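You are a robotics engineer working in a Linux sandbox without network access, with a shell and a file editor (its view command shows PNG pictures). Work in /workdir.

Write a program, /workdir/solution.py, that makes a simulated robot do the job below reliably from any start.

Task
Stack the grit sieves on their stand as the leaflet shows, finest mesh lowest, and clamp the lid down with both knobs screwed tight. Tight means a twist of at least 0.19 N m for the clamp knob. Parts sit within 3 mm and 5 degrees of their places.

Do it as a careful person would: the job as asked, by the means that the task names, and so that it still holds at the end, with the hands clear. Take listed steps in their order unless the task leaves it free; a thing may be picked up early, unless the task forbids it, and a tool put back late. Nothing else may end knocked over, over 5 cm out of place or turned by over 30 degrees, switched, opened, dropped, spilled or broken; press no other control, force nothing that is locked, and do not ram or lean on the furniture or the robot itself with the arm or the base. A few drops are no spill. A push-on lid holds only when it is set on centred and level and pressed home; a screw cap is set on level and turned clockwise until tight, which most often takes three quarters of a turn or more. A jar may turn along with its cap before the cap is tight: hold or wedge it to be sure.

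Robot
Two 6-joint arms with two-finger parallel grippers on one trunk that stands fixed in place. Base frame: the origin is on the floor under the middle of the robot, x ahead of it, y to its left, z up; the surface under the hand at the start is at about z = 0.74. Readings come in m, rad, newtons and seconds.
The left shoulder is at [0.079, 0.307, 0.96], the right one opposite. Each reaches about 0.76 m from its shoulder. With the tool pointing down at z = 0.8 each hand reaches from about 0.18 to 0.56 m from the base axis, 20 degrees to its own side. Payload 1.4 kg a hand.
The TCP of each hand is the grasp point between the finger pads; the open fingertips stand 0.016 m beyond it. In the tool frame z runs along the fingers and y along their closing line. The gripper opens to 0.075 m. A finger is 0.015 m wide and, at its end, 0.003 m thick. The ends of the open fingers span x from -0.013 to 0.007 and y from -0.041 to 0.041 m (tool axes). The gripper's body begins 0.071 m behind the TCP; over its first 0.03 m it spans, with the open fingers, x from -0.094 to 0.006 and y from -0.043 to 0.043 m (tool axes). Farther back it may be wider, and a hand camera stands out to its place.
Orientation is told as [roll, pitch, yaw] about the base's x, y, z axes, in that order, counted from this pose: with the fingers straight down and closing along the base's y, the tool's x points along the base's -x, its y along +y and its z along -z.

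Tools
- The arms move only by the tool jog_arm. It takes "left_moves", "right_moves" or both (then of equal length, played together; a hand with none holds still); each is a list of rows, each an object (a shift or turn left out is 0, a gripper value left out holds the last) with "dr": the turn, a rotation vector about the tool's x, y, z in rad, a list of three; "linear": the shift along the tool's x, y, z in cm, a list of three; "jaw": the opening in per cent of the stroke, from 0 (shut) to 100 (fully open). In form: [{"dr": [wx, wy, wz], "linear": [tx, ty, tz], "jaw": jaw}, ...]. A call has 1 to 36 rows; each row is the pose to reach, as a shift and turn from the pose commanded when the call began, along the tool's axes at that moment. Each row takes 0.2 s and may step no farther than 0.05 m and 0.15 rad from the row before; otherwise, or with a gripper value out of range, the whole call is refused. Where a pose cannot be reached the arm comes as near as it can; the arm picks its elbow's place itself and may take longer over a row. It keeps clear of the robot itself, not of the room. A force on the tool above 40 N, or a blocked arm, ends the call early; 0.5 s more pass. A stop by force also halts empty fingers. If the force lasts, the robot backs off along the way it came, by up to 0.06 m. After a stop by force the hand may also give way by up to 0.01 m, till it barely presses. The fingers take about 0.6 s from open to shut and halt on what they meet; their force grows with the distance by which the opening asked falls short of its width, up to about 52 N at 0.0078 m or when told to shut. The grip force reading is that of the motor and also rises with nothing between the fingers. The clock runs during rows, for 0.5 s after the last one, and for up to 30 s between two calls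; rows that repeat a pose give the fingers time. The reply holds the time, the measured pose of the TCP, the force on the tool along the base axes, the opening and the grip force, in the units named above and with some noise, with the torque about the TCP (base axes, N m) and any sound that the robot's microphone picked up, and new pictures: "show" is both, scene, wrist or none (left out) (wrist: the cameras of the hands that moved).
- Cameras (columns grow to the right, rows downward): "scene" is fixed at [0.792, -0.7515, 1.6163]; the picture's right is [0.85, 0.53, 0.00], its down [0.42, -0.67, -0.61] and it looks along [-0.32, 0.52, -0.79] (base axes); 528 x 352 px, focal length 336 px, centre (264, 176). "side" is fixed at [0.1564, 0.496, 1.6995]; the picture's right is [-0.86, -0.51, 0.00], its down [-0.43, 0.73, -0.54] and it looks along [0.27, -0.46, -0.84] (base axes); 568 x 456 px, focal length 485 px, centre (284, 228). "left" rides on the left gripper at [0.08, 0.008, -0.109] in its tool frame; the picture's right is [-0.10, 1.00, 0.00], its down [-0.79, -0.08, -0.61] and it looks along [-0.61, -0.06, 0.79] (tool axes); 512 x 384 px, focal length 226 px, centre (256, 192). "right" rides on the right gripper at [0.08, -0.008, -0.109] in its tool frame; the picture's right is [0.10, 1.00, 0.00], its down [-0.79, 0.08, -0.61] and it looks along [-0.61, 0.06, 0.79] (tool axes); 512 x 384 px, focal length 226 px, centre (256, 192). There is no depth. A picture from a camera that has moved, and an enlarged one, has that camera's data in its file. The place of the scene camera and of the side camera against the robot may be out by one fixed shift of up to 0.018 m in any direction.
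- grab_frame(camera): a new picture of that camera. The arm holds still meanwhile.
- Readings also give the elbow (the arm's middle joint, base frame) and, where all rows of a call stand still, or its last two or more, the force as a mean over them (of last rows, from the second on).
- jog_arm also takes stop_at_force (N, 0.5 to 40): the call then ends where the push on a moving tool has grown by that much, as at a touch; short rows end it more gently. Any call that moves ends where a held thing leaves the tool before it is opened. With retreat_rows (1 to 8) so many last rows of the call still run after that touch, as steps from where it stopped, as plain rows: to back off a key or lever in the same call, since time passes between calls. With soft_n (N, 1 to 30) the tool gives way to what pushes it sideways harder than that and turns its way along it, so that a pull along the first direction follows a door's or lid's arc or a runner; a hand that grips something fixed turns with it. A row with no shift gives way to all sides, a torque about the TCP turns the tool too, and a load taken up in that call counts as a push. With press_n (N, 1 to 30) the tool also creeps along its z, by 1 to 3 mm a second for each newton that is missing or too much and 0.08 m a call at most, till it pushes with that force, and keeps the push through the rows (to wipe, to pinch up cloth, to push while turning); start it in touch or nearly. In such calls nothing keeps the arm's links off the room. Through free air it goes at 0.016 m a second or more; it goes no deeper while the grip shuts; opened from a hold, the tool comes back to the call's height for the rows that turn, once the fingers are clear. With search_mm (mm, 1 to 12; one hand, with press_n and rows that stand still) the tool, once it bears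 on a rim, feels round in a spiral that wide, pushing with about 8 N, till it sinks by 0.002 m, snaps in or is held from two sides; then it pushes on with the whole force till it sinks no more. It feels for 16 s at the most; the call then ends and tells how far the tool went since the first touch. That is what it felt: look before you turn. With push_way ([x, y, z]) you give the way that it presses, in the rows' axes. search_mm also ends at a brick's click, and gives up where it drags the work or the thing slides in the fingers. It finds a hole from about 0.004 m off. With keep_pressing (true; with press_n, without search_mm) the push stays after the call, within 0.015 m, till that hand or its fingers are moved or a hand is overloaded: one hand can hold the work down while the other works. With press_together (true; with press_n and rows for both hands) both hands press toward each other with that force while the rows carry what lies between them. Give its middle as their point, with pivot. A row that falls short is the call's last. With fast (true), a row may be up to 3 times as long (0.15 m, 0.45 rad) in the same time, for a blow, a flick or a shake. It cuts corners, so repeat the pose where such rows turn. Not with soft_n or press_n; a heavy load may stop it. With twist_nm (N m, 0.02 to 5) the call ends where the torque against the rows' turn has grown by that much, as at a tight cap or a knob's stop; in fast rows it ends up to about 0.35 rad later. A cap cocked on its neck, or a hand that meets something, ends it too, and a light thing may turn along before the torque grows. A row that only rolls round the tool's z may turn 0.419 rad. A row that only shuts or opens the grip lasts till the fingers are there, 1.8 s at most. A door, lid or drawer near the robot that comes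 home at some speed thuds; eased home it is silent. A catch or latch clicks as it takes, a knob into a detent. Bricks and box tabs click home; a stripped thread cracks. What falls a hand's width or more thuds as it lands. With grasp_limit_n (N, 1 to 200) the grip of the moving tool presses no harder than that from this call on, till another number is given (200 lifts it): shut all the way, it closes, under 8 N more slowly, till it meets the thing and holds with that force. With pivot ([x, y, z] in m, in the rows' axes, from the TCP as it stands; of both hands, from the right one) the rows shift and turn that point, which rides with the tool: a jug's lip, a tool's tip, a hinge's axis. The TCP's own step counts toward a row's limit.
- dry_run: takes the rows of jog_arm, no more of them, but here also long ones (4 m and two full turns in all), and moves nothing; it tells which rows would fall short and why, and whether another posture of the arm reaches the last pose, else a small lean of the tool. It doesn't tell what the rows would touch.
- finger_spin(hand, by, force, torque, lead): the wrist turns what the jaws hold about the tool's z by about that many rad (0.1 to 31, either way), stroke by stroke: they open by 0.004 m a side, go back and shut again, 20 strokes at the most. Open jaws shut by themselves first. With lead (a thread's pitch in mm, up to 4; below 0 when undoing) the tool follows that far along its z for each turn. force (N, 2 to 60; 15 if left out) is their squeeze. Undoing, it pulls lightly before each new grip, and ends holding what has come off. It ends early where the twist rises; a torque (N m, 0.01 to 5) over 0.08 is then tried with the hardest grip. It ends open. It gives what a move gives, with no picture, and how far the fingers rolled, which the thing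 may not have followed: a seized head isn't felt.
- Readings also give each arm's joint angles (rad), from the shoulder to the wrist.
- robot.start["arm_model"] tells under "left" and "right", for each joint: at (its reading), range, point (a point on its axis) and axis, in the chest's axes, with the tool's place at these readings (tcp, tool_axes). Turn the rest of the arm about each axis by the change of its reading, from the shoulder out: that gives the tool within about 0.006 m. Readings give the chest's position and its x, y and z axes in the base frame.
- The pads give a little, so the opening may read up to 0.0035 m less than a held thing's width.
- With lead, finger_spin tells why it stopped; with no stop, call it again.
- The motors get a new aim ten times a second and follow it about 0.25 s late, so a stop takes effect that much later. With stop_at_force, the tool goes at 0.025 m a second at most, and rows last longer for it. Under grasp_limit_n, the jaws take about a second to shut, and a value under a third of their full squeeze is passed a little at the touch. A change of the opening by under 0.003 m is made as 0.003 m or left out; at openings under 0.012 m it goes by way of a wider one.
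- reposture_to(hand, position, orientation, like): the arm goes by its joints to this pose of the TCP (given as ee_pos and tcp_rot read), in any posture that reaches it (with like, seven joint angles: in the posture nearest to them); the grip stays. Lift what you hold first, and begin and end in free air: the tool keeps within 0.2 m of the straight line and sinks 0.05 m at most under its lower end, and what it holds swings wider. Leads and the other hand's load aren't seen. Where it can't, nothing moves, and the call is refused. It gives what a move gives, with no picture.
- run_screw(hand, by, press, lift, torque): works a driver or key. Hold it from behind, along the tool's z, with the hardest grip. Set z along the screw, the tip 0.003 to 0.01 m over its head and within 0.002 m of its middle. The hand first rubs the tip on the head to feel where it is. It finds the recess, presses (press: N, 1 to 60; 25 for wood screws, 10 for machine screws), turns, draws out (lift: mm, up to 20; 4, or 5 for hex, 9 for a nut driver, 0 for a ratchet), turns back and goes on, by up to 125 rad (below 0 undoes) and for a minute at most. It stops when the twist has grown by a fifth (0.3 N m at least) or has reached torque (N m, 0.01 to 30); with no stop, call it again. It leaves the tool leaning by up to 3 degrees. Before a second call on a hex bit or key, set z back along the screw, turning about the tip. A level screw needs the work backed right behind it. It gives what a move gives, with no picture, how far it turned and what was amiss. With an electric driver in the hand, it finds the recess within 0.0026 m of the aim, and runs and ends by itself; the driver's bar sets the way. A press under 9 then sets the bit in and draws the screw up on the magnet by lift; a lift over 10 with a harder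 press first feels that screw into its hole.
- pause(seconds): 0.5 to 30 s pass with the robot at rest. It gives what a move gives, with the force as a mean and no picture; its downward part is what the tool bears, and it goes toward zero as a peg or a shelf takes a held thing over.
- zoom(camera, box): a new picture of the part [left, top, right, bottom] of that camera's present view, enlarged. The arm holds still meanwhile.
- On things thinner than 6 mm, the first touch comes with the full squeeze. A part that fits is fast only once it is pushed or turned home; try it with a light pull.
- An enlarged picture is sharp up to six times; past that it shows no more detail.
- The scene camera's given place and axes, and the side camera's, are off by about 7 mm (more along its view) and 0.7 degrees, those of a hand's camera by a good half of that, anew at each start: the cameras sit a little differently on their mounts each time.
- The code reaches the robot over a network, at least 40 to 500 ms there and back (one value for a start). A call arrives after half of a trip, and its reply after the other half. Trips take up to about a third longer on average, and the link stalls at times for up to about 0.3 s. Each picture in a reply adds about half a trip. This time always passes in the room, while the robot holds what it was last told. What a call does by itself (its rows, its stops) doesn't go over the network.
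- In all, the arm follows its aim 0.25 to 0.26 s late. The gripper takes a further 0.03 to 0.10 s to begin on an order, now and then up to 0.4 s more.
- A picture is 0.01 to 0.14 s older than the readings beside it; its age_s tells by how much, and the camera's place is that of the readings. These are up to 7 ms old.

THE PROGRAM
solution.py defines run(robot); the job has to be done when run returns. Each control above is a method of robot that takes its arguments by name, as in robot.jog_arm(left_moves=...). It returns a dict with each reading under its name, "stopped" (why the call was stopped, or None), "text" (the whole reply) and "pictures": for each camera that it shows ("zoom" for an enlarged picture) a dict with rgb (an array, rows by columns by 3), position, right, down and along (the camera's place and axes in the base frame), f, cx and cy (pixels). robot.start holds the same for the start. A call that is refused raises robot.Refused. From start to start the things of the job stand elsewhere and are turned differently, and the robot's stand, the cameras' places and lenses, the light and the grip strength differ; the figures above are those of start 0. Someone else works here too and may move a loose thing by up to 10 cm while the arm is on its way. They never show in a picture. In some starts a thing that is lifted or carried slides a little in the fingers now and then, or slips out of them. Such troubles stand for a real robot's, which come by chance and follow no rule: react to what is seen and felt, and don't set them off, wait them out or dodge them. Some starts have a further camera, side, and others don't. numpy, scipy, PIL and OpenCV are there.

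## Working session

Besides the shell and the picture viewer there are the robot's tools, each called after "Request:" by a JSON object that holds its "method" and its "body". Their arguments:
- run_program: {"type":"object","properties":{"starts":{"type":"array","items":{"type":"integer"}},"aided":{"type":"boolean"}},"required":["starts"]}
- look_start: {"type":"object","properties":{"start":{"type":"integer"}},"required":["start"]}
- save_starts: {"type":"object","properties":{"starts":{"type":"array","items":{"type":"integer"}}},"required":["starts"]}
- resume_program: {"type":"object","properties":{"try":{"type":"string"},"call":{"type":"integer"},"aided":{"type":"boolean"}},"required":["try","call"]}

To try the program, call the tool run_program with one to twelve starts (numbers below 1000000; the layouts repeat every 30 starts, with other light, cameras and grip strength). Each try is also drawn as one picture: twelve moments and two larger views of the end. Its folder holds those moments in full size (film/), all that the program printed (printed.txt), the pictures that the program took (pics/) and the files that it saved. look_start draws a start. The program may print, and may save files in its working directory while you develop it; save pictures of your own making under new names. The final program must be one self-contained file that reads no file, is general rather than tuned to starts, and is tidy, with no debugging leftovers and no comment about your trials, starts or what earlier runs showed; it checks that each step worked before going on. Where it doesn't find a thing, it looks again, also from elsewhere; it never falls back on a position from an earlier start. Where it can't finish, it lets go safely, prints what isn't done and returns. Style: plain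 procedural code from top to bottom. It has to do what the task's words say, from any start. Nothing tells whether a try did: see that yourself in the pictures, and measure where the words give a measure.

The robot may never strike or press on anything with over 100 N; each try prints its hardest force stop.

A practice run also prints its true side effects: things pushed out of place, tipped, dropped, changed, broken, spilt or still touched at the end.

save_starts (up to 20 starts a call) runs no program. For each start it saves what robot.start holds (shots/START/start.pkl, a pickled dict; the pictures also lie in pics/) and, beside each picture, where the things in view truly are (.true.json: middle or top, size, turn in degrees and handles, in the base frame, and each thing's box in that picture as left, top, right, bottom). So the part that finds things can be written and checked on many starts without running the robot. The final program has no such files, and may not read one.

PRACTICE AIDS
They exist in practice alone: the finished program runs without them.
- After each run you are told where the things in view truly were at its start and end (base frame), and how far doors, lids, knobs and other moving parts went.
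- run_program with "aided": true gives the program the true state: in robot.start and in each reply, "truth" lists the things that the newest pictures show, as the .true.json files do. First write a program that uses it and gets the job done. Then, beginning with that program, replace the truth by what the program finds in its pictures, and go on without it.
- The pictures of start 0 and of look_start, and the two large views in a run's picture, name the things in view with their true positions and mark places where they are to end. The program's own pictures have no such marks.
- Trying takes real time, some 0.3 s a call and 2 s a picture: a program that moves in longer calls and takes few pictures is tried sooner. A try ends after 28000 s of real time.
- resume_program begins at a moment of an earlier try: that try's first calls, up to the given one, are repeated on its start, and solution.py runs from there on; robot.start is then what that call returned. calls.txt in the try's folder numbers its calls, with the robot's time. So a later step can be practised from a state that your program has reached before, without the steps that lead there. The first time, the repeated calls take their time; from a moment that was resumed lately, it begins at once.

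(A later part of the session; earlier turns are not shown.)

```bash
cd /workdir/dev && cat src/40_find.py src/60_move.py
```

```text
# ---------------------------------------------------------------- finding things on the table

# Colour against the table's: log of red over green, of blue over green, and of the brightness.
COLOURS = {'pan': (0.34, -1.8, -0.95), 'frame': (-0.08, 0.16, -0.08), 'collar': (-0.08, 0.15, -1.2), 'lid': (-0.1, 0.18, -0.6),
           'red insert': (0.72, 0.08, -0.35), 'yellow insert': (0.02, -0.68, 0.08), 'green insert': (-0.6, -0.27, -0.25),
           'blue insert': (-0.48, 0.62, -0.2), 'knob': (-0.1, 0.18, -0.7), 'bar': (-0.35, 0.02, -0.33), 'stand': (-0.35, 0.03, -0.48)}
CELL = 0.002
FLOOR_PLAN = np.dstack(np.meshgrid(np.arange(0.12, 0.9, CELL), np.arange(-0.98, 0.76, CELL), indexing='ij'))


def shape_of(name):
    return SHAPES[name.split()[-1]]


def tint(rgb):
    level = np.log(np.asarray(rgb) + 8)
    return np.stack([level[..., 0] - level[..., 1], level[..., 2] - level[..., 1], level.mean(-1)], -1)


def colour_gap(colour, name):
    """Distance from the named thing's colour; up to about 1 is a match."""
    usual = np.array(COLOURS[name])
    return np.linalg.norm((colour - usual) / ([0.09, 0.09, 0.45] + [0.45, 0.45, 0.15] * abs(usual)), axis=-1)


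def is_wood(colour):
    return (abs(colour[..., 0] - 0.15) < 0.12) & (abs(colour[..., 1] + 0.22) < 0.13)


def colour_miss(view, name, T):
    """The colour gap of a thing at T in the camera's frame, judged against the table around it."""
    shape = shape_of(name)
    skin, around = (tint(sample(view.rgb, pixels(view, carry(T, points))[None])[0])[in_sight(view, carry(T, points), [(shape, T)])]
                    for points in (shape.skin, np.vstack([circle(shape.radius + out, 0) for out in (0.025, 0.06)])))
    around = around[is_wood(around)]
    return colour_gap(np.median(skin, 0) - np.median(around, 0), name) if min(len(skin), len(around)) >= 5 else np.inf


def looks_like(view, name, fit):
    """Whether a fit is the named thing; gloss changes colours, so a close fit makes up for some colour."""
    return fit.score > (0.5 if name == 'knob' else 0.3) and colour_miss(view, name, fit.T) < 1 + 3 * max(fit.score - 0.4, 0)


def from_above(view, camera, height):
    """The picture laid on a level plane over the table, and where it has data."""
    points = carry(inv(camera), np.dstack([FLOOR_PLAN, np.full(FLOOR_PLAN.shape[:2], TABLE + height)]))
    uv = pixels(view, points)
    return sample(view.rgb, uv), (sample(view.free, uv) > 0.99) & (points[..., 2] > 0.03) & (points[..., 2] < view.f / 450)


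def circle_spots(view, camera, height, radius, band):
    """Places where the picture has a level circle of about this radius."""
    rgb, valid = from_above(view, camera, height)
    field = edge_field(*gradients(rgb), view.grain) * ndimage.binary_erosion(valid, iterations=3)[..., None]
    reach = int((radius + 2 * band) / CELL)
    v, u = np.mgrid[-reach:reach + 1, -reach:reach + 1]
    ring = np.exp(-((np.hypot(u, v) * CELL - radius) / band) ** 4) * CELL / (2 * np.pi * radius)
    match = sum(cv2.filter2D(field[..., i], -1, ring * wave(2 * np.arctan2(v, u))) for i, wave in enumerate((np.cos, np.sin)))
    match = cv2.GaussianBlur(match, (0, 0), 1)
    tops = np.argwhere((match == ndimage.maximum_filter(match, reach)) & (match > 0.3))
    return [FLOOR_PLAN[i, j] for i, j in sorted(tops, key=lambda top: -match[tuple(top)])[:12]]


def find_round(view, wanted):
    """The names and fits of the wanted round things that the picture shows on the table."""
    camera, found = camera_of(view), []
    for names, height, radius, band in (([name for name in wanted if name != 'knob'], 0.024, 0.039, 0.006),
                                        ([name for name in wanted if name == 'knob'], 0.015, 0.0128, 0.003)):
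        for x, y in circle_spots(view, camera, height, radius, band) if names else ():
            ray = np.array([x, y, TABLE + height]) - camera[:3, 3]
            guesses = []
            for name in names:
                rim = 0.012 if name == 'lid' or 'insert' in name else shape_of(name).height
                at = camera[:3, 3] + ray * (TABLE + rim - camera[2, 3]) / ray[2]
                guess = inv(camera) @ upright(*at[:2])
                guesses.append((colour_miss(view, name, guess), name, guess))
            matches = []
            for miss, name, guess in sorted(guesses, key=lambda entry: entry[0])[:3]:
                fit = miss < (1.5 if matches else 3) and locate(view, shape_of(name), guess, 0.004, 0.02, 0.05)
                if fit and fit.share > 0.55 and looks_like(view, name, fit):
                    matches.append((name, fit))
            found += sorted(matches, key=lambda match: 0.15 * colour_miss(view, match[0], match[1].T) - match[1].score)[:1]
    return found


def find_flat(views, name):
    """The likeliest pose of the bar, the stand or the leaflet, from the colours of the table in all the pictures."""
    votes = seen = np.zeros(FLOOR_PLAN.shape[:2])
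    for view in views:
        rgb, valid = from_above(view, camera_of(view), 0.0 if name == 'leaflet' else 0.013)
        colour = tint(rgb)
        wood = valid & is_wood(colour)
        if wood.sum() > 500:
            colour -= np.median(colour[wood], 0)
            like = colour[..., 1] - colour[..., 0] > 0.13 if name == 'leaflet' else colour_gap(colour, name) < 1
            votes, seen = votes + (like & valid), seen + valid
    share, rest = (cv2.resize(np.float32(count / (seen + 0.3)), None, fx=0.5, fy=0.5, interpolation=cv2.INTER_AREA)
                   for count in (votes, seen - votes))
    half, yaws = {'bar': ((0.012, 0.095), range(0, 180, 3)), 'stand': ((0.06, 0.1), range(0, 180, 3)),
                  'leaflet': ((0.05, 0.21), range(-30, 31, 2))}[name]
    reach = int((half[1] + 0.04) / (2 * CELL))
    x, y = np.mgrid[-reach:reach + 1, -reach:reach + 1] * 2 * CELL
    best = []
    for yaw in np.radians(yaws):
        out = np.maximum(abs(x * np.cos(yaw) + y * np.sin(yaw)) - half[0], abs(y * np.cos(yaw) - x * np.sin(yaw)) - half[1])
        inside, border = out < 0, (out >= 0) & (out < 0.016) & ((x * np.cos(yaw) + y * np.sin(yaw) < 0) | (name != 'leaflet'))
        match = np.prod([cv2.filter2D(image, -1, mask / mask.sum(), borderType=cv2.BORDER_CONSTANT)
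                         for image, mask in ((share, inside), (rest, border))], 0)
        i, j = np.unravel_index(match.argmax(), match.shape)
        best.append((match[i, j], *(FLOOR_PLAN[2 * i, 2 * j] + CELL / 2), yaw))
    match, x, y, yaw = max(best)
    trace('flat', name, match, level=2)  #dev
    if match < 0.15:
        return None
    return upright(x, y, TABLE, yaw) @ (upright(0.052, 0, 0) if name == 'leaflet' else upright(0, 0, 0, np.pi / 2))


# ---------------------------------------------------------------- the map, and the arms' errors

def new_spot(name, T):
    return Record(name=name, T=T, z=T[2, 3], lost=False, seated=name in ('stand', 'leaflet'))


def on_table(T):
    return T[2, 3] < TABLE + 0.008 and tilt_of(T) < 0.07


def facing(thing, T, heading):
    """The pose T with its x axis toward the heading: a round thing may be turned freely, the bar end for end."""
    if shape_of(thing.name).round:
        y = np.cross(T[:3, 2], heading)
        y /= np.linalg.norm(y)
        return pose(np.array([np.cross(y, T[:3, 2]), y, T[:3, 2]]).T, T[:3, 3])
    return T if T[:3, 0] @ heading > 0 else T @ upright(0, 0, 0, np.pi)


def move_spot(job, thing, T):
    """Note that a thing now stands at T; its earlier sightings still serve the calibration."""
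    former = Record(**vars(thing))
    for sighting in job.sightings:
        if sighting.spot is thing:
            sighting.spot = former
    T = upright(*T[:2, 3], TABLE, yaw_of(T)) if on_table(T) else T
    thing.T, thing.z, thing.lost = T, T[2, 3], False


def add_sighting(job, shot, name, fit, spot=None):
    shape = shape_of(name)
    ray = carry(fit.T, shape.middle)
    doubt = inv(fit.info / 1.5 ** 2 + np.diag([0.02 ** -2] * 3 + [0.3 ** -2] * 3)) + np.diag([0.0005 ** 2] * 3 + [0.012 ** 2] * 3)
    doubt[:3, :3] += np.outer(ray, ray) * (0.5 * np.linalg.norm(ray) / fit.f / shape.radius) ** 2
    doubt *= 100 if name == 'leaflet' else 1
    job.sightings.append(Record(arm=shot.arm, q=shot.q, play=shot.play, name=name, T=fit.T, score=fit.score * fit.share,
                                spot=spot, weight=np.linalg.cholesky(inv(doubt)).T))


def camera_of(shot):
    return camera_poses(shot.arm, shot.q, shot.play, shot.arm.error)


def calibrate(job, scales=(4, 3)):
    """Fit the arms' errors and the spots of the things to all sightings; `scales` tell what counts as an outlier."""
    used = [s for s in job.sightings if s.spot]
    if not used:
        return
    spots = list({id(s.spot): s.spot for s in used}.values())
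    owner = np.array([[spot is s.spot for spot in spots].index(True) for s in used])
    hand = np.array([s.arm is job.arms[1] for s in used], int)
    q, play, seen, weight = (np.array([getattr(s, key) for s in used]) for key in ('q', 'play', 'T', 'weight'))
    middle = np.array([np.r_[shape_of(s.name).middle, 1] for s in used])[..., None]
    axes = np.array([UP if shape_of(s.name).round else (0.5, 0.5, 0.5) for s in used])

    def misses(errors, places):
        cameras = np.empty_like(seen)
        for i, arm in enumerate(job.arms):
            cameras[hand == i] = camera_poses(arm, q[hand == i], play[hand == i], errors[i])
        T = inv(cameras) @ pose(rot(2, places[owner, 3]), places[owner, :3])
        turn = np.cross(seen[:, :3, :3], T[:, :3, :3], axis=1) @ axes[..., None]
        return (weight @ np.concatenate([((T - seen) @ middle)[:, :3], turn], 1))[..., 0]

    errors = np.array([arm.error for arm in job.arms])
    places = np.array([(*spot.T[:3, 3], yaw_of(spot.T)) for spot in spots])
    centre = np.r_[USUAL_ERROR, USUAL_ERROR, np.ravel([(*place[:2], spot.z, place[3]) for spot, place in zip(spots, places)])]
    prior = np.r_[ERROR_SD, ERROR_SD, np.ravel([(1, 1, 0.0002 if spot.z == TABLE else 0.001, 1) for spot in spots])] ** -2.0
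    rows = np.arange(len(used))
    for scale in scales:
        miss = misses(errors, places)
        J = np.zeros((len(used), 6, len(prior)))
        for k in range(18):
            J[rows, :, 18 * hand + k] = (misses(errors + 1e-6 * np.eye(18)[k], places) - miss) / 1e-6
        for k in range(4):
            J[rows, :, 36 + 4 * owner + k] = (misses(errors, places + 1e-6 * np.eye(4)[k]) - miss) / 1e-6
        trust = 1 / np.sqrt(1 + (miss ** 2).sum(1) / scale ** 2)
        J, miss = (J * trust[:, None, None]).reshape(-1, len(prior)), (miss * trust[:, None]).ravel()
        state = np.r_[errors.ravel(), places.ravel()]
        state -= np.linalg.solve(J.T @ J + np.diag(prior), J.T @ miss + prior * (state - centre))
        errors, places = state[:36].reshape(2, 18), state[36:].reshape(-1, 4)
    for arm, error in zip(job.arms, errors):
        arm.error = error
    for spot, place in zip(spots, places):
        spot.T = upright(*place)


def gather(job, names, radius):
    """Group the sightings of round things into spots, as many of a name as `names` holds, the best seen first."""
    spots = []
    for name in sorted(set(names)):
        left = [s for s in job.sightings if s.name == name]
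        places = np.reshape([(camera_of(s) @ s.T)[:2, 3] for s in left], (-1, 2))
        support = np.array([s.score for s in left])
        close = np.linalg.norm(places[:, None] - places, axis=2) < radius
        for s in left:
            s.spot = None
        for _ in range(names.count(name)):
            if support.any():
                best = np.argmax(close @ support * (support > 0))
                members = np.flatnonzero(close[best] & (support > 0))
                spots.append(new_spot(name, upright(*np.median(places[members], 0))))
                for i in members:
                    left[i].spot = spots[-1]
                support[np.linalg.norm(places - places[best], axis=1) < max(radius, 1.8 * shape_of(name).radius)] = 0
    return spots


# ---------------------------------------------------------------- moving and looking

def jog(job, arm, angles, jaw=None, **options):
    """Send the arm through readings of its joints, as shifts from where it is; returns why it was stopped, if it was."""
    grip = {} if jaw is None else {'jaw': 100 * jaw / STROKE}
    base = arm.q
    for first in range(0, len(angles), 36):
        batch = np.array(angles[first:first + 36])
        rows = [{'dr': logm(step[:3, :3]).tolist(), 'linear': (100 * step[:3, 3]).tolist(), **grip}
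                for step in inv(reading_pose(arm, base)) @ reading_pose(arm, batch)]
        try:
            reply = job.robot.jog_arm(**{arm.hand + '_moves': rows}, **options)
        except job.robot.Refused as refusal:
            trace('REFUSED', refusal)  #dev
            return str(refusal)
        base, reached = batch[-1], joints(arm.side, inv(mount(arm.side)) @ read_pose(reply, arm.hand))
        trace('jog', arm.hand[0], len(rows), jaw, options or '', 'err', np.round(1000 * (reading_pose(arm, reached) - reading_pose(arm, base))[:3, 3], 1), 'F', reply[arm.hand + '_force'], 'M', reply[arm.hand + '_torque'], 'w', 1000 * reply[arm.hand + '_grip_width'], (reply['stopped'] or '')[:110], level=2)  #dev
        for q in [q for q in batch if not reply['stopped'] and abs(q[0] - base[0]) > 0.01] + [reached]:
            note_angles(arm, q)
        arm.width, arm.force, arm.torque = (reply[arm.hand + key] for key in ('_grip_width', '_force', '_torque'))
        arm.parked = False
        if arm.part and arm.width < 0.4 * grip_of(arm.part.name).width:
            trace('DROPPED', arm.part.name, tool_pose(arm)[:3, 3])  #dev
            move_spot(job, arm.part, upright(*(tool_pose(arm) @ inv(arm.hold))[:2, 3]))
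            arm.part.lost, arm.part = True, None
            return 'the part has left the fingers'
        if reply['stopped'] or abs(reached - base).max() > 0.06:
            return reply['stopped'] or 'the arm fell short'
    return None


def follow(job, arm, poses, jaw=None, **options):
    """Take the true tool through the poses, making up for the play of the first joint."""
    q = motor_angles(arm, np.array(poses))
    play, bearing = arm.play, arm.q[0]
    for row in q:
        if abs(row[0] - bearing) > 0.0004:
            play, bearing = -np.sign(row[0] - bearing) * PLAY, row[0]
        row[0] += arm.play - play
    return jog(job, arm, q, jaw, **options)


def straight(job, arm, goal, step=0.01, settle=2, **options):
    """Move the tool along a line and let it settle."""
    start = tool_pose(arm)
    change = np.r_[goal[:3, 3] - start[:3, 3], logm(goal[:3, :3] @ start[:3, :3].T)]
    count = int(max(np.linalg.norm(change[:3]) / step, np.linalg.norm(change[3:]) / 0.08)) + 1
    shares = np.minimum(np.arange(1, count + settle + 1) / count, 1)
    return follow(job, arm, [nudged(start, share * change, start[:3, 3]) for share in shares], **options)


def settle(job, arm, goal):
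    """Move the tool to a pose close by, again if friction leaves it short; returns why it was stopped, if it was."""
    for _ in range(3):
        stopped = straight(job, arm, goal, step=0.006, settle=3)
        if stopped or np.linalg.norm((tool_pose(arm) - goal)[:2, 3]) < 0.0004:
            break
    return stopped


def set_jaw(job, arm, opening):
    return jog(job, arm, [arm.q] * 4, opening)


def perch(arm, outward, radius, z, pitch, twist=0):
    """A tool pose from its bearing and heading in degrees toward the arm's own side."""
    return from_polar(arm, np.array([-arm.side * np.radians(outward), radius, z - 0.96, -arm.side * np.radians(twist), 0,
                                     np.radians(pitch)]))


def travel(job, arm, goal, jaw=None):
    """Go to the pose by a free way, with the other arm out of the way; returns whether it got there."""
    for other in job.arms:
        if other is not arm and not park(job, other):
            return False
    return go(job, arm, goal, jaw)


def go(job, arm, goal, jaw=None):
    way = free_way(job, arm, goal) if joint_room(motor_angles(arm, goal)) > 0 else None
    return way is not None and not follow(job, arm, [*way, goal, goal], jaw)


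def park(job, arm):
    if not arm.parked:
        arm.parked = go(job, arm, perch(arm, 45, 0.22, 1.04, 15))
    return arm.parked


def shoot(job, arm, box):
    """An enlarged picture from the hand's camera, with the state of the arm."""
    picture = job.robot.zoom(camera=arm.hand, box=[int(edge) for edge in box])['pictures']['zoom']
    note_angles(arm, joints(arm.side, inv(mount(arm.side)) @ picture_pose(picture) @ inv(arm.lens.T)))
    return Record(picture=picture, arm=arm, q=arm.q, play=arm.play, opening=arm.width + 0.002 * (arm.part is not None))


def view_of(shot):
    view = Record(**vars(make_view(shot.picture)), arm=shot.arm, q=shot.q, play=shot.play)
    hide_gripper(view, inv(shot.arm.eye), shot.opening)
    return view


def look(job, arm, points=None):
    """A view from the hand's camera: enlarged to take in the points, else whole."""
    corner, span = np.zeros(2), arm.lens.size
    if points is not None:
        uv = np.clip(pixels(arm.lens, carry(inv(tool_pose(arm) @ arm.eye), points)), 0, arm.lens.size)
        span = span * np.clip(((uv.max(0) - uv.min(0) + 28) / span).max(), 0.25, 1)
        corner = np.clip((uv.max(0) + uv.min(0) - span) / 2, 0, arm.lens.size - span)
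    return view_of(shoot(job, arm, np.r_[corner, corner + span]))


def covers_for(job, view, but):
    """The shapes and poses, in the camera's frame, of the things near the hand that may hide others."""
    arm, camera = view.arm, camera_of(view)
    covers = [(shape_of(thing.name), inv(camera) @ thing.T) for thing in job.things
              if thing is not but and thing is not arm.part and thing.name != 'leaflet' and not thing.lost
              and np.linalg.norm(thing.T[:2, 3] - camera[:2, 3]) < 0.3]
    return covers + ([(shape_of(arm.part.name), inv(camera) @ held_pose(arm))] if arm.part and arm.part is not but else [])


def sight(job, view, thing, T, across, along, turn, **options):
    """The fit of a thing that should be near T, with its pose in the room as `world`; None if it isn't seen there."""
    camera = camera_of(view)
    fit = locate(view, shape_of(thing.name), inv(camera) @ T, across, along, turn, covers_for(job, view, thing), **options)
    if fit:
        fit.world = camera @ fit.T
    snap(view, thing, T, fit, covers_for(job, view, thing), (across, along, turn), options)  #dev
    return fit if fit and fit.score > 0.25 else None
```

```bash
cd /workdir/dev && cat src/50_plan.py src/90_tighten.py; cat s8.py s2.py s6.py
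```

```text
# ---------------------------------------------------------------- keeping clear of things

FINGER_BALLS = np.array([(x, 0.8 * r, z, r) for z, r, xs in (
    (0.012, 0.004, (-0.007, 0.001)), (0.002, 0.005, (-0.014, -0.007, 0.0)), (-0.011, 0.006, (-0.023, -0.012, -0.001)),
    (-0.027, 0.009, (-0.034, -0.019, -0.004)), (-0.046, 0.013, (-0.048, -0.028, -0.008))) for x in xs])
HAND_BALLS = np.array([(x, y, -0.07, 0.018) for x in (-0.08, -0.056, -0.032, -0.008) for y in (-0.03, 0, 0.03)]
                      + [(-0.044, 0, z, 0.034) for z in (-0.1, -0.125, -0.15, -0.172)] + [(-0.078, 0, -0.095, 0.022)]
                      + [(x, 0, -0.113, 0.011) for x in (0, 0.02, 0.04, 0.06)] + [(0.082, 0, -0.111, 0.022)])
LINK_BALLS = (np.array([(0, 0, z, 0.05) for z in (0.18, 0.26)]),
              np.array([(-0.06, 0, z, 0.042) for z in (0.03, 0.08, 0.125, 0.165, 0.205, 0.245)]),
              np.array([(-0.06, 0, 0.074, 0.038), (-0.05, 0, 0.035, 0.038)]))
POLAR_SCALE = np.array([0.4, 1, 1, 0.15, 0.15, 0.15])


def block(x, y, top, radius, half=(0, 0), yaw=0.0, bottom=0.0):
    """An upright obstacle with a rounded-rectangle footprint."""
    return x, y, yaw, half[0], half[1], radius, (top + bottom) / 2, (top - bottom) / 2


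def blocks_of(name, T):
    (x, y, z), yaw, shape = T[:3, 3], yaw_of(T), shape_of(name)
    if name == 'stand':
        return [block(x, y, z + BASE, 0, (0.1, 0.06), yaw), block(x, y, z + 0.023, 0.048)] + [
            block(*carry(T, np.array([s, 0, top])), radius) for s in (-POST, POST)
            for top, radius in ((SHOULDER, 0.0075), (STUD_TOP, 0.004))]
    if name == 'leaflet':
        return [block(x, y, z + shape.height * k / 6, 0.008, (0.016 * (7 - k), 0.21), yaw) for k in range(1, 7)]
    if name == 'bar':
        return [block(x, y, z + shape.height, 0, (0.095, 0.012), yaw, z)]
    return [block(x, y, z + shape.height, shape.radius, bottom=z)]


def blocks_around(job, thing):
    return [b for other in job.things if other is not thing and not other.lost for b in blocks_of(other.name, other.T)]


def is_under(b, T):
    """Whether the block is what a part at T stands on or in."""
    return b[6] - b[7] < T[2, 3] - 0.001 and gap(np.array([[*T[:2, 3], b[6]]]), 0, [b]) == 0


def fixed_blocks(job, arm):
    """The robot's plate, the arm's own foot, the other arm where it rests, and what lies beside the work area."""
    return [block(0.03, 0, 0.9, 0.008, (0.12, 0.44), bottom=0.83), block(0.06, -0.3 * arm.side, 0.99, 0.05),
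            block(0.11, 0.35 * arm.side, 1.3, 0.08, (0.07, 0), arm.side * np.pi / 4, 0.9)] + job.sides


def hull_points(name):
    shape = shape_of(name)
    if name == 'bar':
        return np.array([(x, y, z) for x in np.linspace(-0.095, 0.095, 11) for y in (-0.012, 0.012) for z in (0, 0.012)])
    return np.vstack([circle(shape.radius, 0, 16), circle(shape.radius / 2, 0, 6), circle(shape.radius, shape.height, 16)])


def body(arm, q, opening, load=np.zeros((0, 3))):
    """Centres and radii of balls that cover the fingers, the load, the hand and the arm, in that order."""
    finger = FINGER_BALLS + [0, opening / 2, 0, 0]
    tool = np.vstack([finger, finger * [1, -1, 1, 1], np.c_[load, np.full(len(load), 0.001)], HAND_BALLS])
    frames = true_links(arm, q)
    sets = list(zip(frames[3:] + frames[:3], (tool,) + LINK_BALLS))
    centres = [balls[:, :3] @ np.swapaxes(T[..., :3, :3], -1, -2) + T[..., None, :3, 3] for T, balls in sets]
    return np.concatenate(centres, -2), np.concatenate([balls[:, 3] for _, balls in sets])


def gap(centres, radii, blocks):
    """The least distance between a set of balls and the blocks."""
    x, y, z = np.ascontiguousarray(np.moveaxis(centres, -1, 0), np.float32)
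    least = np.ones_like(x)
    for bx, by, yaw, hx, hy, radius, bz, hz in np.array(blocks, np.float32):
        u, v = x - bx, y - by
        if hx or hy:
            c, s = np.cos(yaw), np.sin(yaw)
            u, v = np.maximum(abs(c * u + s * v) - hx, 0), np.maximum(abs(c * v - s * u) - hy, 0)
        side, up = np.maximum(np.sqrt(u * u + v * v) - radius, 0), np.maximum(abs(z - bz) - hz, 0)
        least = np.minimum(least, side * side + up * up)
    return (np.sqrt(least) - radii).min(-1)


def polar(arm, T):
    """A tool pose as bearing, radius and height from the arm's foot, heading against the bearing, roll and pitch."""
    x, y, z = T[:3, 3] - mount(arm.side)[:3, 3]
    bearing = np.arctan2(y, x)
    heading, roll, pitch = Rotation.from_matrix(rot(2, -bearing) @ T[:3, :3] @ DOWN).as_euler('ZXY')
    return np.array([bearing, np.hypot(x, y), z, heading, roll, -pitch])


def from_polar(arm, u):
    bearing, radius, z, heading, roll, pitch = np.moveaxis(u, -1, 0)
    return pose(rot(2, bearing + heading) @ rot(0, roll) @ rot(1, -pitch) @ DOWN,
                mount(arm.side)[:3, 3] + np.stack([radius * np.cos(bearing), radius * np.sin(bearing), z], -1))


def between(a, b):
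    count = int(np.linalg.norm((b - a) * POLAR_SCALE) / 0.006) + 2
    return a + np.outer(np.arange(1, count + 1) / count, b - a)


def route(start, goal, room, wanted, keep_level):
    """Polar waypoints from start to goal with `room` of `wanted` or more, less near a tight end; None if none is found."""
    ends = np.minimum(room(np.array([start, goal])), wanted) - 0.002

    def free_share(a, b):
        u = between(a, b)
        need = [end + 0.15 * np.maximum(np.linalg.norm((u - tip) * POLAR_SCALE, axis=1) - 0.02, 0)
                for end, tip in zip(ends, (start, goal))]
        bad = np.flatnonzero(room(u) < np.minimum(np.minimum(*need), wanted))
        return bad[0] / len(u) if len(bad) else 1.0

    def grow(tree, target):
        near = int(np.argmin(np.linalg.norm((np.array([u for u, _ in tree]) - target) * POLAR_SCALE, axis=1)))
        share = free_share(tree[near][0], target)
        if share > 0:
            tree.append((tree[near][0] + share * (target - tree[near][0]), near))
        return share

    def branch(tree):
        at, path = len(tree) - 1, []
        while at is not None:
            u, at = tree[at]
            path.append(u)
        return path

    if free_share(start, goal) == 1:
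        return [start, goal]
    rng = np.random.default_rng(0)
    trees = [(start, None)], [(goal, None)]
    for turn in range(1500):
        mine, other = trees[turn % 2], trees[1 - turn % 2]
        centre = mine[rng.integers(len(mine))][0] if rng.random() < 0.6 else start + rng.random() * (goal - start)
        spread = rng.choice([0.02, 0.05, 0.1]) / POLAR_SCALE * [1, 1, 1, 1, 0, 0 if keep_level and turn < 700 else 0.5]
        if grow(mine, centre + rng.normal(size=6) * spread) > 0 and grow(other, mine[-1][0]) == 1:
            path = branch(trees[0])[::-1] + branch(trees[1])[1:]
            for _ in range(80):
                i, j = np.sort(rng.integers(len(path) - 1, size=2))
                a, b = (path[k] + rng.random() * (path[k + 1] - path[k]) for k in (i, j))
                if i < j and free_share(a, b) == 1:
                    path = path[:i + 1] + [a, b] + path[j + 1:]
            return path
    return None


def free_way(job, arm, goal):
    """Tool poses, one for each row, that lead to the goal well above the loose parts and around all else; or None."""
    blocks = fixed_blocks(job, arm) + [block(0.5, 0, TABLE + 0.045, 2)] + [
        b for thing in job.things if thing is not arm.part and not thing.lost and (thing.seated or not on_table(thing.T))
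        for b in blocks_of(thing.name, thing.T)]
    load = carry(inv(arm.hold), hull_points(arm.part.name)) if arm.part else np.zeros((0, 3))

    def room(u):
        q = motor_angles(arm, from_polar(arm, u))
        return np.minimum(gap(*body(arm, q, arm.width, load), blocks), 0.25 * joint_room(q))

    for wanted in (0.025, 0.012):
        path = route(polar(arm, tool_pose(arm)), polar(arm, goal), room, wanted, arm.part is not None)
        if path:
            u = np.vstack([path[0]] + [between(a, b) for a, b in zip(path, path[1:])])
            steps = np.diff(u, axis=0)
            rows = np.maximum(np.linalg.norm(steps * POLAR_SCALE, axis=1) / np.clip(room(u[1:]), 0.008, 0.03),
                              abs(np.diff(motor_angles(arm, from_polar(arm, u)), axis=0)).max(1) / 0.15)
            rows = np.r_[0, np.cumsum(np.maximum(rows, np.hypot(abs(steps[:, 0] + steps[:, 3]), abs(steps[:, 4:]).sum(1)) / 0.12))]
            at = np.linspace(0, rows[-1], int(rows[-1]) + 2)[1:]
            return from_polar(arm, np.stack([np.interp(at, rows, column) for column in u.T], -1))
    return None


# ---------------------------------------------------------------- choosing a grip

def new_grip(tip, opening, width, sink, slack, offsets=((0, 0, 0),)):
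    """How a part is held and seated.

    `tip` is the fingertips' height over its foot, `width` the opening when shut on it, `sink` how deep it goes into its
    seat, `slack` how well it has to be lined up for that, and `offsets` are the places to hold it.
    """
    return Record(tip=tip, opening=opening, width=width, sink=sink, slack=slack, offsets=np.array(offsets))


PAD = np.array([-0.003, 0, 0.009])
HEADINGS, SKEWS = np.radians(np.arange(0, 360, 7.5)), range(-30, 31, 6)
WALL = (0, -0.0406, 0), (0, 0.0406, 0)
GRIPS = {'pan': new_grip(0.021, 0.022, 0.003, 0.007, 0.0008, WALL),
         'frame': new_grip(0.023, 0.022, 0.003, SPIGOT, 0.0007, WALL),
         'collar': new_grip(0.031, 0.022, 0.003, SPIGOT, 0.0007, WALL),
         'insert': new_grip(0.012, 0.03, 0.014, 0.028, 0.0005),
         'lid': new_grip(0.016, 0.04, 0.026, SPIGOT, 0.0007),
         'knob': new_grip(0.004, 0.04, 0.0256, 0.0055, 0.0004),
         'point': new_grip(0.003, 0.0, 0.0, 0.0, 0.0),
         'bar': new_grip(0.003, 0.048, 0.024, 0.025, 0.0004, [(x / 1000, 0, 0) for x in (-85, -60, -40, -20, 0, 20, 40, 60, 85)])}


def grip_of(name):
    return GRIPS[name.split()[-1]]


def holds_for(name):
    """The tool's pose in the part's frame for each way to grip it."""
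    pitch = np.radians(np.arange(0, 86, 5))[:, None]
    R = tool_rotation(0, pitch)
    pad = grip_of(name).offsets + UP * (grip_of(name).tip + 0.007 * np.cos(pitch) + 0.008 * np.sin(pitch))[..., None]
    return pose(R, pad - R @ PAD).reshape(-1, 4, 4)


def rise_at(name, T):
    """How far above T the hand comes and goes."""
    return max(grip_of(name).sink + 0.015, 0.026, TABLE + 0.07 - T[2, 3])


def rate(job, arm, thing, T, holds, skews=(0,)):
    """How easily the arm holds the thing at T, for each hold and each heading, and the tool's poses.

    With `skews` the fingers may come down askew on the bar, which turns into line as they shut.
    """
    name = thing.name
    turns = HEADINGS if shape_of(name).round else np.array([0, np.pi])
    straight = (T @ upright(0, 0, 0, turns))[:, None] @ holds[:, None, None]
    R = rot(2, np.radians(skews)) @ straight[..., :3, :3]
    tools = pose(R, straight[..., :3, 3] + (straight[..., :3, :3] - R) @ PAD)
    q = motor_angles(arm, np.array([tools, shifted(tools, T[:3, 2] * rise_at(name, T))]))
    room = joint_room(q).min(0)
    ease, near = np.full(room.shape, -np.inf), room > 0.03
    if near.any():
        table = block(0.5, 0, TABLE, 2)
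        others, hosts = fixed_blocks(job, arm), [table] + blocks_of(name, T)
        for b in blocks_around(job, thing):
            (hosts if is_under(b, T) else others).append(b)
        centres, radii = body(arm, q[:, near], grip_of(name).opening)
        hand = 2 * len(FINGER_BALLS)
        clear = np.minimum(gap(centres, radii, others).min(0), gap(centres[0, :, hand:], radii[hand:], hosts))
        clear[gap(centres[0, :, :hand], radii[:hand], [table]) < -0.001] = 0
        if len(skews) > 1:
            turned_to = (tools @ inv(holds)[:, None, None])[near]
            swept = hull_points(name) @ np.swapaxes(turned_to[:, :3, :3], 1, 2) + turned_to[:, None, :3, 3]
            clear[(gap(swept, 0.002, others) < 0) & (np.broadcast_to(skews, near.shape)[near] != 0)] = 0
        ease[near] = np.where(clear > 0.003, np.minimum(np.minimum(room[near] / 0.25, clear / 0.02), 1), -np.inf)
    dislike = 0.2 * np.arccos(-holds[:, 2, 2]) + 3 * abs(holds[:, 0, 3] + 0.015) * (name == 'bar')
    ease -= dislike[:, None, None] + 0.008 * np.abs(skews) + 0.05 * abs(q[0, ..., 5])
    return ease.reshape(len(holds), -1), tools.reshape(len(holds), -1, 4, 4)


def rests(job, thing):
    """Free places where the thing can be put down for a new grip."""
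    yaws = [0] if shape_of(thing.name).round else np.radians(np.arange(0, 180, 15))
    blocks = blocks_around(job, thing)
    places = [upright(x, y, TABLE, yaw) for x in np.arange(0.28, 0.57, 0.04) for y in np.arange(-0.4, 0.41, 0.05)
              if cv2.pointPolygonTest(job.area, (float(x), float(y)), True) > -0.005 for yaw in yaws]
    places = [T for T in places if gap(carry(T, hull_points(thing.name)), 0, blocks) > 0.014]
    for lid in job.things:
        if lid.name == 'lid' and thing.name == 'bar':
            places += [upright(*lid.T[:2, 3], lid.T[2, 3] + SHAPES['lid'].height, yaw_of(job.stand.T) + yaw) for yaw in yaws[2:-1]]
    return places


def next_move(job, thing, goal, failed):
    """The arm, its hold, the tool's pose at the pick and the place to go to, which is the goal or a rest on the way; or None.

    Holds like those of the `failed` moves are the less liked.
    """
    holds = holds_for(thing.name)

    def best_headings(T, skews=(0,)):
        ease, tools = (np.concatenate(part) for part in zip(*[rate(job, arm, thing, T, holds, skews) for arm in job.arms]))
        return ease.max(1), tools[np.arange(len(ease)), ease.argmax(1)]

    here, tools = best_headings(thing.T, SKEWS if thing.name == 'bar' and on_table(thing.T) else (0,))
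    for move in failed:
        unlike = np.linalg.norm((holds - move.hold)[:, :3] * [4, 0, 0, 30], axis=(1, 2))
        here -= 0.2 * np.concatenate([np.exp(-unlike ** 2) * (arm is move.arm) for arm in job.arms])
    places = [goal]
    if np.minimum(here, best_headings(goal)[0]).max() < 0.25:
        places += rests(job, thing)
    ease = np.array([best_headings(T)[0] for T in places])
    onward, totals = np.where(np.arange(len(places)) == 0, 1.0, -np.inf), []
    for stops in range(3):
        eases = np.broadcast_arrays(here, ease, onward[:, None])
        totals.append(np.min(eases, 0) + 0.1 * np.sum(eases, 0) - 0.4 * stops)
        onward = np.minimum(ease, np.minimum(ease, onward[:, None]).max(0)).max(1)
    if np.max(totals) == -np.inf:
        return None
    _, place, way = np.unravel_index(np.argmax(totals), np.shape(totals))
    trace('plan', thing.name, job.arms[way // len(holds)].hand, 'stops', _, 'ease', here[way], ease[place, way], 'pitch', np.degrees(np.arccos(-holds[way % len(holds), 2, 2])), 'off', holds[way % len(holds), :2, 3], 'to', places[place][:3, 3])  #dev
    return Record(arm=job.arms[way // len(holds)], hold=holds[way % len(holds)], tool=tools[way], place=places[place])


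def best_drag(job, bar):
    """The arm and the tool's first and last pose to draw one end of the bar round to where it can be gripped."""
    rest = Record(**{**vars(job), 'things': [thing for thing in job.things if thing is not bar]})
    blocks = blocks_around(job, bar)
    point, holds, drags = Record(name='point'), holds_for('point'), [Record(merit=-np.inf)]
    for end, turn in product((-1, 1), np.radians([-40, -30, -20, -12, 12, 20, 30, 40])):
        after = nudged(bar.T, np.r_[0, 0, 0, turn * UP], carry(bar.T, np.array([-0.09 * end, 0, 0])))
        if gap(carry(after, hull_points('bar')), 0.008, blocks) > 0:
            gain = max(rate(job, arm, bar, after, holds_for('bar'), SKEWS)[0].max() for arm in job.arms)
            first, last = (upright(*carry(T, end * np.array([0.082, -np.sign(turn) * aside, 0]))[:2])
                           for T, aside in ((bar.T, 0.035), (after, 0.022)))
            for arm in job.arms:
                (ease, tools), (last_ease, last_tools) = rate(job, arm, point, first, holds), rate(rest, arm, point, last, holds)
                both = np.minimum(ease.max(1), last_ease.max(1))
                k = both.argmax()
                drags.append(Record(arm=arm, first=tools[k, ease[k].argmax()], last=last_tools[k, last_ease[k].argmax()],
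                                    merit=min(both[k], 0.3) + max(gain, -1)))
                trace('drag', end, np.degrees(turn), arm.hand, both[k], gain, 5 * k, 7.5 * ease[k].argmax(), 7.5 * last_ease[k].argmax())  #dev
    return max(drags, key=lambda drag: drag.merit)


# ---------------------------------------------------------------- tightening the knobs

KNOB_SEAT, THREAD, LEAD = 0.233, 0.0075, 0.00125
# The twist aimed at lies well over the 0.19 N m that count as tight, and under what turns the stand on the table.
TIGHT = 0.32


def best_swing(job, knob):
    """The arm, its hold on the knob, and the two headings between which it turns the knob with the most ease."""
    T, holds, swings = upright(*knob.T[:2, 3], TABLE + KNOB_SEAT), holds_for('knob'), []
    for arm in job.arms:
        for hold, ease in zip(holds, rate(job, arm, knob, T, holds)[0]):
            for count in range(4, 13):
                worst = np.min([np.roll(ease, -k) for k in range(count + 1)], 0)
                swings.append(Record(arm=arm, hold=hold, low=HEADINGS[worst.argmax()], high=HEADINGS[worst.argmax()] + HEADINGS[count],
                                     merit=min(worst.max(), 0.35) + 0.04 * count - 0.7 * np.arccos(-hold[2, 2])))
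    return max(swings, key=lambda swing: swing.merit)


def tool_on(swing, place, heading):
    return upright(*place, heading) @ swing.hold


def heading_in(swing):
    middle = (swing.low + swing.high) / 2
    return middle + yaw_of(upright(0, 0, 0, -middle) @ tool_pose(swing.arm) @ inv(swing.hold))


def swing_to(job, swing, place, end, step, **options):
    """Take the hand round the knob's axis to the heading `end`; returns why it was stopped, if it was."""
    start = heading_in(swing)
    headings = np.r_[np.linspace(start, end, int(abs(end - start) / step) + 2)[1:], end, end]
    return follow(job, swing.arm, tool_on(swing, place, headings), **options)


def twist_of(swing):
    """The torque against a clockwise turn, about the knob's axis."""
    return (swing.arm.torque + np.cross(tool_pose(swing.arm)[:3, :3] @ -PAD, swing.arm.force))[2]


def wind(job, swing, place):
    """Turn the knob clockwise stroke by stroke, in small steps once it bears; returns whether the twist says it is tight."""
    arm, grip = swing.arm, GRIPS['knob']
    turns, bears, idle = 0.0, False, [0.0]
    for _ in range(int(9 * 2 * np.pi / (swing.high - swing.low))):
        set_jaw(job, arm, 0)
        if abs(arm.width - grip.width) > 0.004:
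            return False
        start, twists = heading_in(swing), [0.0]
        if not bears:
            stopped = swing_to(job, swing, place, swing.low, 0.1 if place[2] > TABLE + KNOB_SEAT + 0.002 else 0.06, twist_nm=0.25)
            idle.append(twist_of(swing))
            twists.append(TIGHT if stopped else idle[-1] - np.median(idle))
        for _ in range(int((start - swing.low) / 0.035) * bears):
            tool = tool_pose(arm)
            jog(job, arm, [motor_angles(arm, nudged(tool, np.r_[0, 0, 0, -0.035 * UP], carry(tool, PAD)))] * 3)
            twists.append(twist_of(swing) - max(np.median(idle), 0))
            trace('twist', twists[-1], 'F', arm.force, 'at', np.degrees(heading_in(swing) - start))  #dev
            if np.mean(twists[-2:]) > TIGHT and min(twists[-2:]) > 0.85 * TIGHT:
                trace('TIGHT', 'turns', turns, 'idle', np.median(idle), twists[-2:], arm.force)  #dev
                return True
        bears, turn = twists[-1] > 0.15, (start - heading_in(swing)) / (2 * np.pi)
        turns += turn  #dev
        trace('stroke', turns, 'twist', twists[-1], 'F', arm.force, 'off', 1000 * ((tool_pose(arm) @ inv(swing.hold))[:3, 3] - place))  #dev
        place = np.r_[place[:2], max(place[2] - LEAD * turn, TABLE + KNOB_SEAT)]
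        jog(job, arm, [arm.q] * 3, grip.opening)
        if swing_to(job, swing, place, swing.high, 0.14):
            return False
    return False


def tighten(job, knob):
    """Screw a knob that rests on its stud down onto the bar; returns whether it is felt to be tight and seen to be down."""
    opening = GRIPS['knob'].opening
    for attempt in range(3):
        checkpoint(job)  #dev
        swing = best_swing(job, knob)
        arm, middle = swing.arm, (swing.low + swing.high) / 2
        trace('plan', 'tighten', arm.hand, 'stops 0 merit', swing.merit, 'pitch', np.degrees(np.arccos(-swing.hold[2, 2])), 'range', np.degrees(swing.high - swing.low))  #dev
        if swing.merit == -np.inf or not travel(job, arm, tool_on(swing, knob.T[:3, 3] + UP * 0.026, middle), opening):
            return False
        for height in (0.018, 0):
            fit = sight(job, look(job, arm, outline_of(knob, knob.T)), knob, knob.T, 0.003, 0.003, 0.02)
            if not fit:
                return False
            move_spot(job, knob, upright(*fit.world[:3, 3]))
            straight(job, arm, tool_on(swing, knob.T[:3, 3] + UP * height, middle), stop_at_force=12)
        tight = not swing_to(job, swing, knob.T[:3, 3], swing.high, 0.14) and wind(job, swing, knob.T[:3, 3])
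        set_jaw(job, arm, opening)
        back_off(job, arm, 0.026)
        seat = upright(*knob.T[:2, 3], TABLE + KNOB_SEAT)
        fit = sight(job, look(job, arm, outline_of(knob, seat)), knob, seat, 0.003, 0.003, 0.02)
        if fit:
            move_spot(job, knob, upright(*fit.world[:3, 3]))
            if tight and knob.T[2, 3] < seat[2, 3] + 0.003:
                return True
    return False
from s6 import *
import lib
lib.trace=lambda *a,**k:None
for d in sorted(glob.glob('/workdir/runs/02[012]*'))[int(sys.argv[1])::2]:
    run=d.split('/')[-1]
    if not os.path.exists(d+'/log.pkl'): continue
    job,sh=shots_of(run);sh=sh[:28];old=job.things
    for a in job.arms: a.error=USUAL_ERROR
    for s in sh: s.found=find_round(view_of(s),sorted(set(ROUND_PARTS)))
    missing=build_map(job,sh)
    err=max(min(np.linalg.norm((t.T-o.T)[:2,3]) for t in job.things if t.name==o.name) for o in old if o.name not in missing+['leaflet'])
    print(run[9:],missing,'%d'%(1000*err),'min',min((sum(s.spot is t for s in job.sightings),t.name[:3]) for t in job.things),'stray',sum(s.spot is None for s in job.sightings),flush=True)
from lib import *
import __main__
run=sys.argv[1];name=sys.argv[2];at=np.array(eval(sys.argv[3]))
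job=pickle.load(open(sorted(glob.glob(f'/workdir/runs/{run}/job*.pkl'))[0],'rb'))
print([(t.name,np.round(t.T[:2,3],3)) for t in job.things if t.name in (name,'collar','pan','yellow insert')])
L=load(run);ims=[]
for c,(n,kw,r) in enumerate(L):
    if n=='zoom' and tuple(kw['box']) in HALVES:
        arm=[a for a in job.arms if a.hand==kw['camera']][0];p=r['pictures']['zoom']
        q=joints(arm.side, inv(mount(arm.side)) @ picture_pose(p) @ inv(arm.lens.T))
        v=view_of(Record(picture=p,arm=arm,q=q,play=0.,opening=.075));cam=camera_of(v);G=inv(cam)@upright(*at)
        if in_sight(v,carry(G,shape_of(name).middle[None]),[]).all():
            f=locate(v,shape_of(name),G,.01,.02,.05)
            sk=carry(f.T,shape_of(name).skin);tb=carry(f.T,circle(shape_of(name).radius+.025,0))
            col=[np.median(sample(v.rgb,pixels(v,x[in_sight(v,x,[(shape_of(name),f.T)])])[None])[0],0) for x in (sk,tb)]
            print(c,arm.hand,'score %.2f share %.2f miss %.2f'%(f.score,f.share,colour_miss(v,name,f.T)),col,tint(col[0])-tint(col[1]),'spots',[np.round(s,3) for s in circle_spots(v,cam,.024,.039,.006) if np.linalg.norm(s-at)<.05],[(n,round(f.score,2)) for n,f in find_round(v,sorted(set(ROUND_PARTS))) if np.linalg.norm((cam@f.T)[:2,3]-at)<.05])
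            ims.append(overlay(v,[(shape_of(name),f.T,(0,255,0))]))
grid_save(ims[:6],3)
from lib import *
def shots_of(run):
    f=sorted(glob.glob(f'/workdir/runs/{run}/job*.pkl'))[0];job=pickle.load(open(f,'rb'));out=[]
    for c,(n,kw,r) in enumerate(load(run)[:min(int(f[-8:-4]),90)+1]):
        if n=='zoom' and tuple(kw['box']) in HALVES:
            arm=[a for a in job.arms if a.hand==kw['camera']][0];p=r['pictures']['zoom']
            out.append(Record(picture=p,arm=arm,q=joints(arm.side, inv(mount(arm.side)) @ picture_pose(p) @ inv(arm.lens.T)),play=0.,opening=.075))
    return job,out
if __name__=='__main__':
    job,sh=shots_of(sys.argv[1]);T=find_flat(map(view_of,sh),'leaflet');print(T if T is None else (T[:3,3],np.degrees(yaw_of(T))))
    ims=[overlay(view_of(sh[i]),[(SHAPES['leaflet'],inv(camera_of(sh[i]))@T,(0,255,0))] if T is not None else []) for i in (18,19,20)]
    grid_save(ims,3)
```

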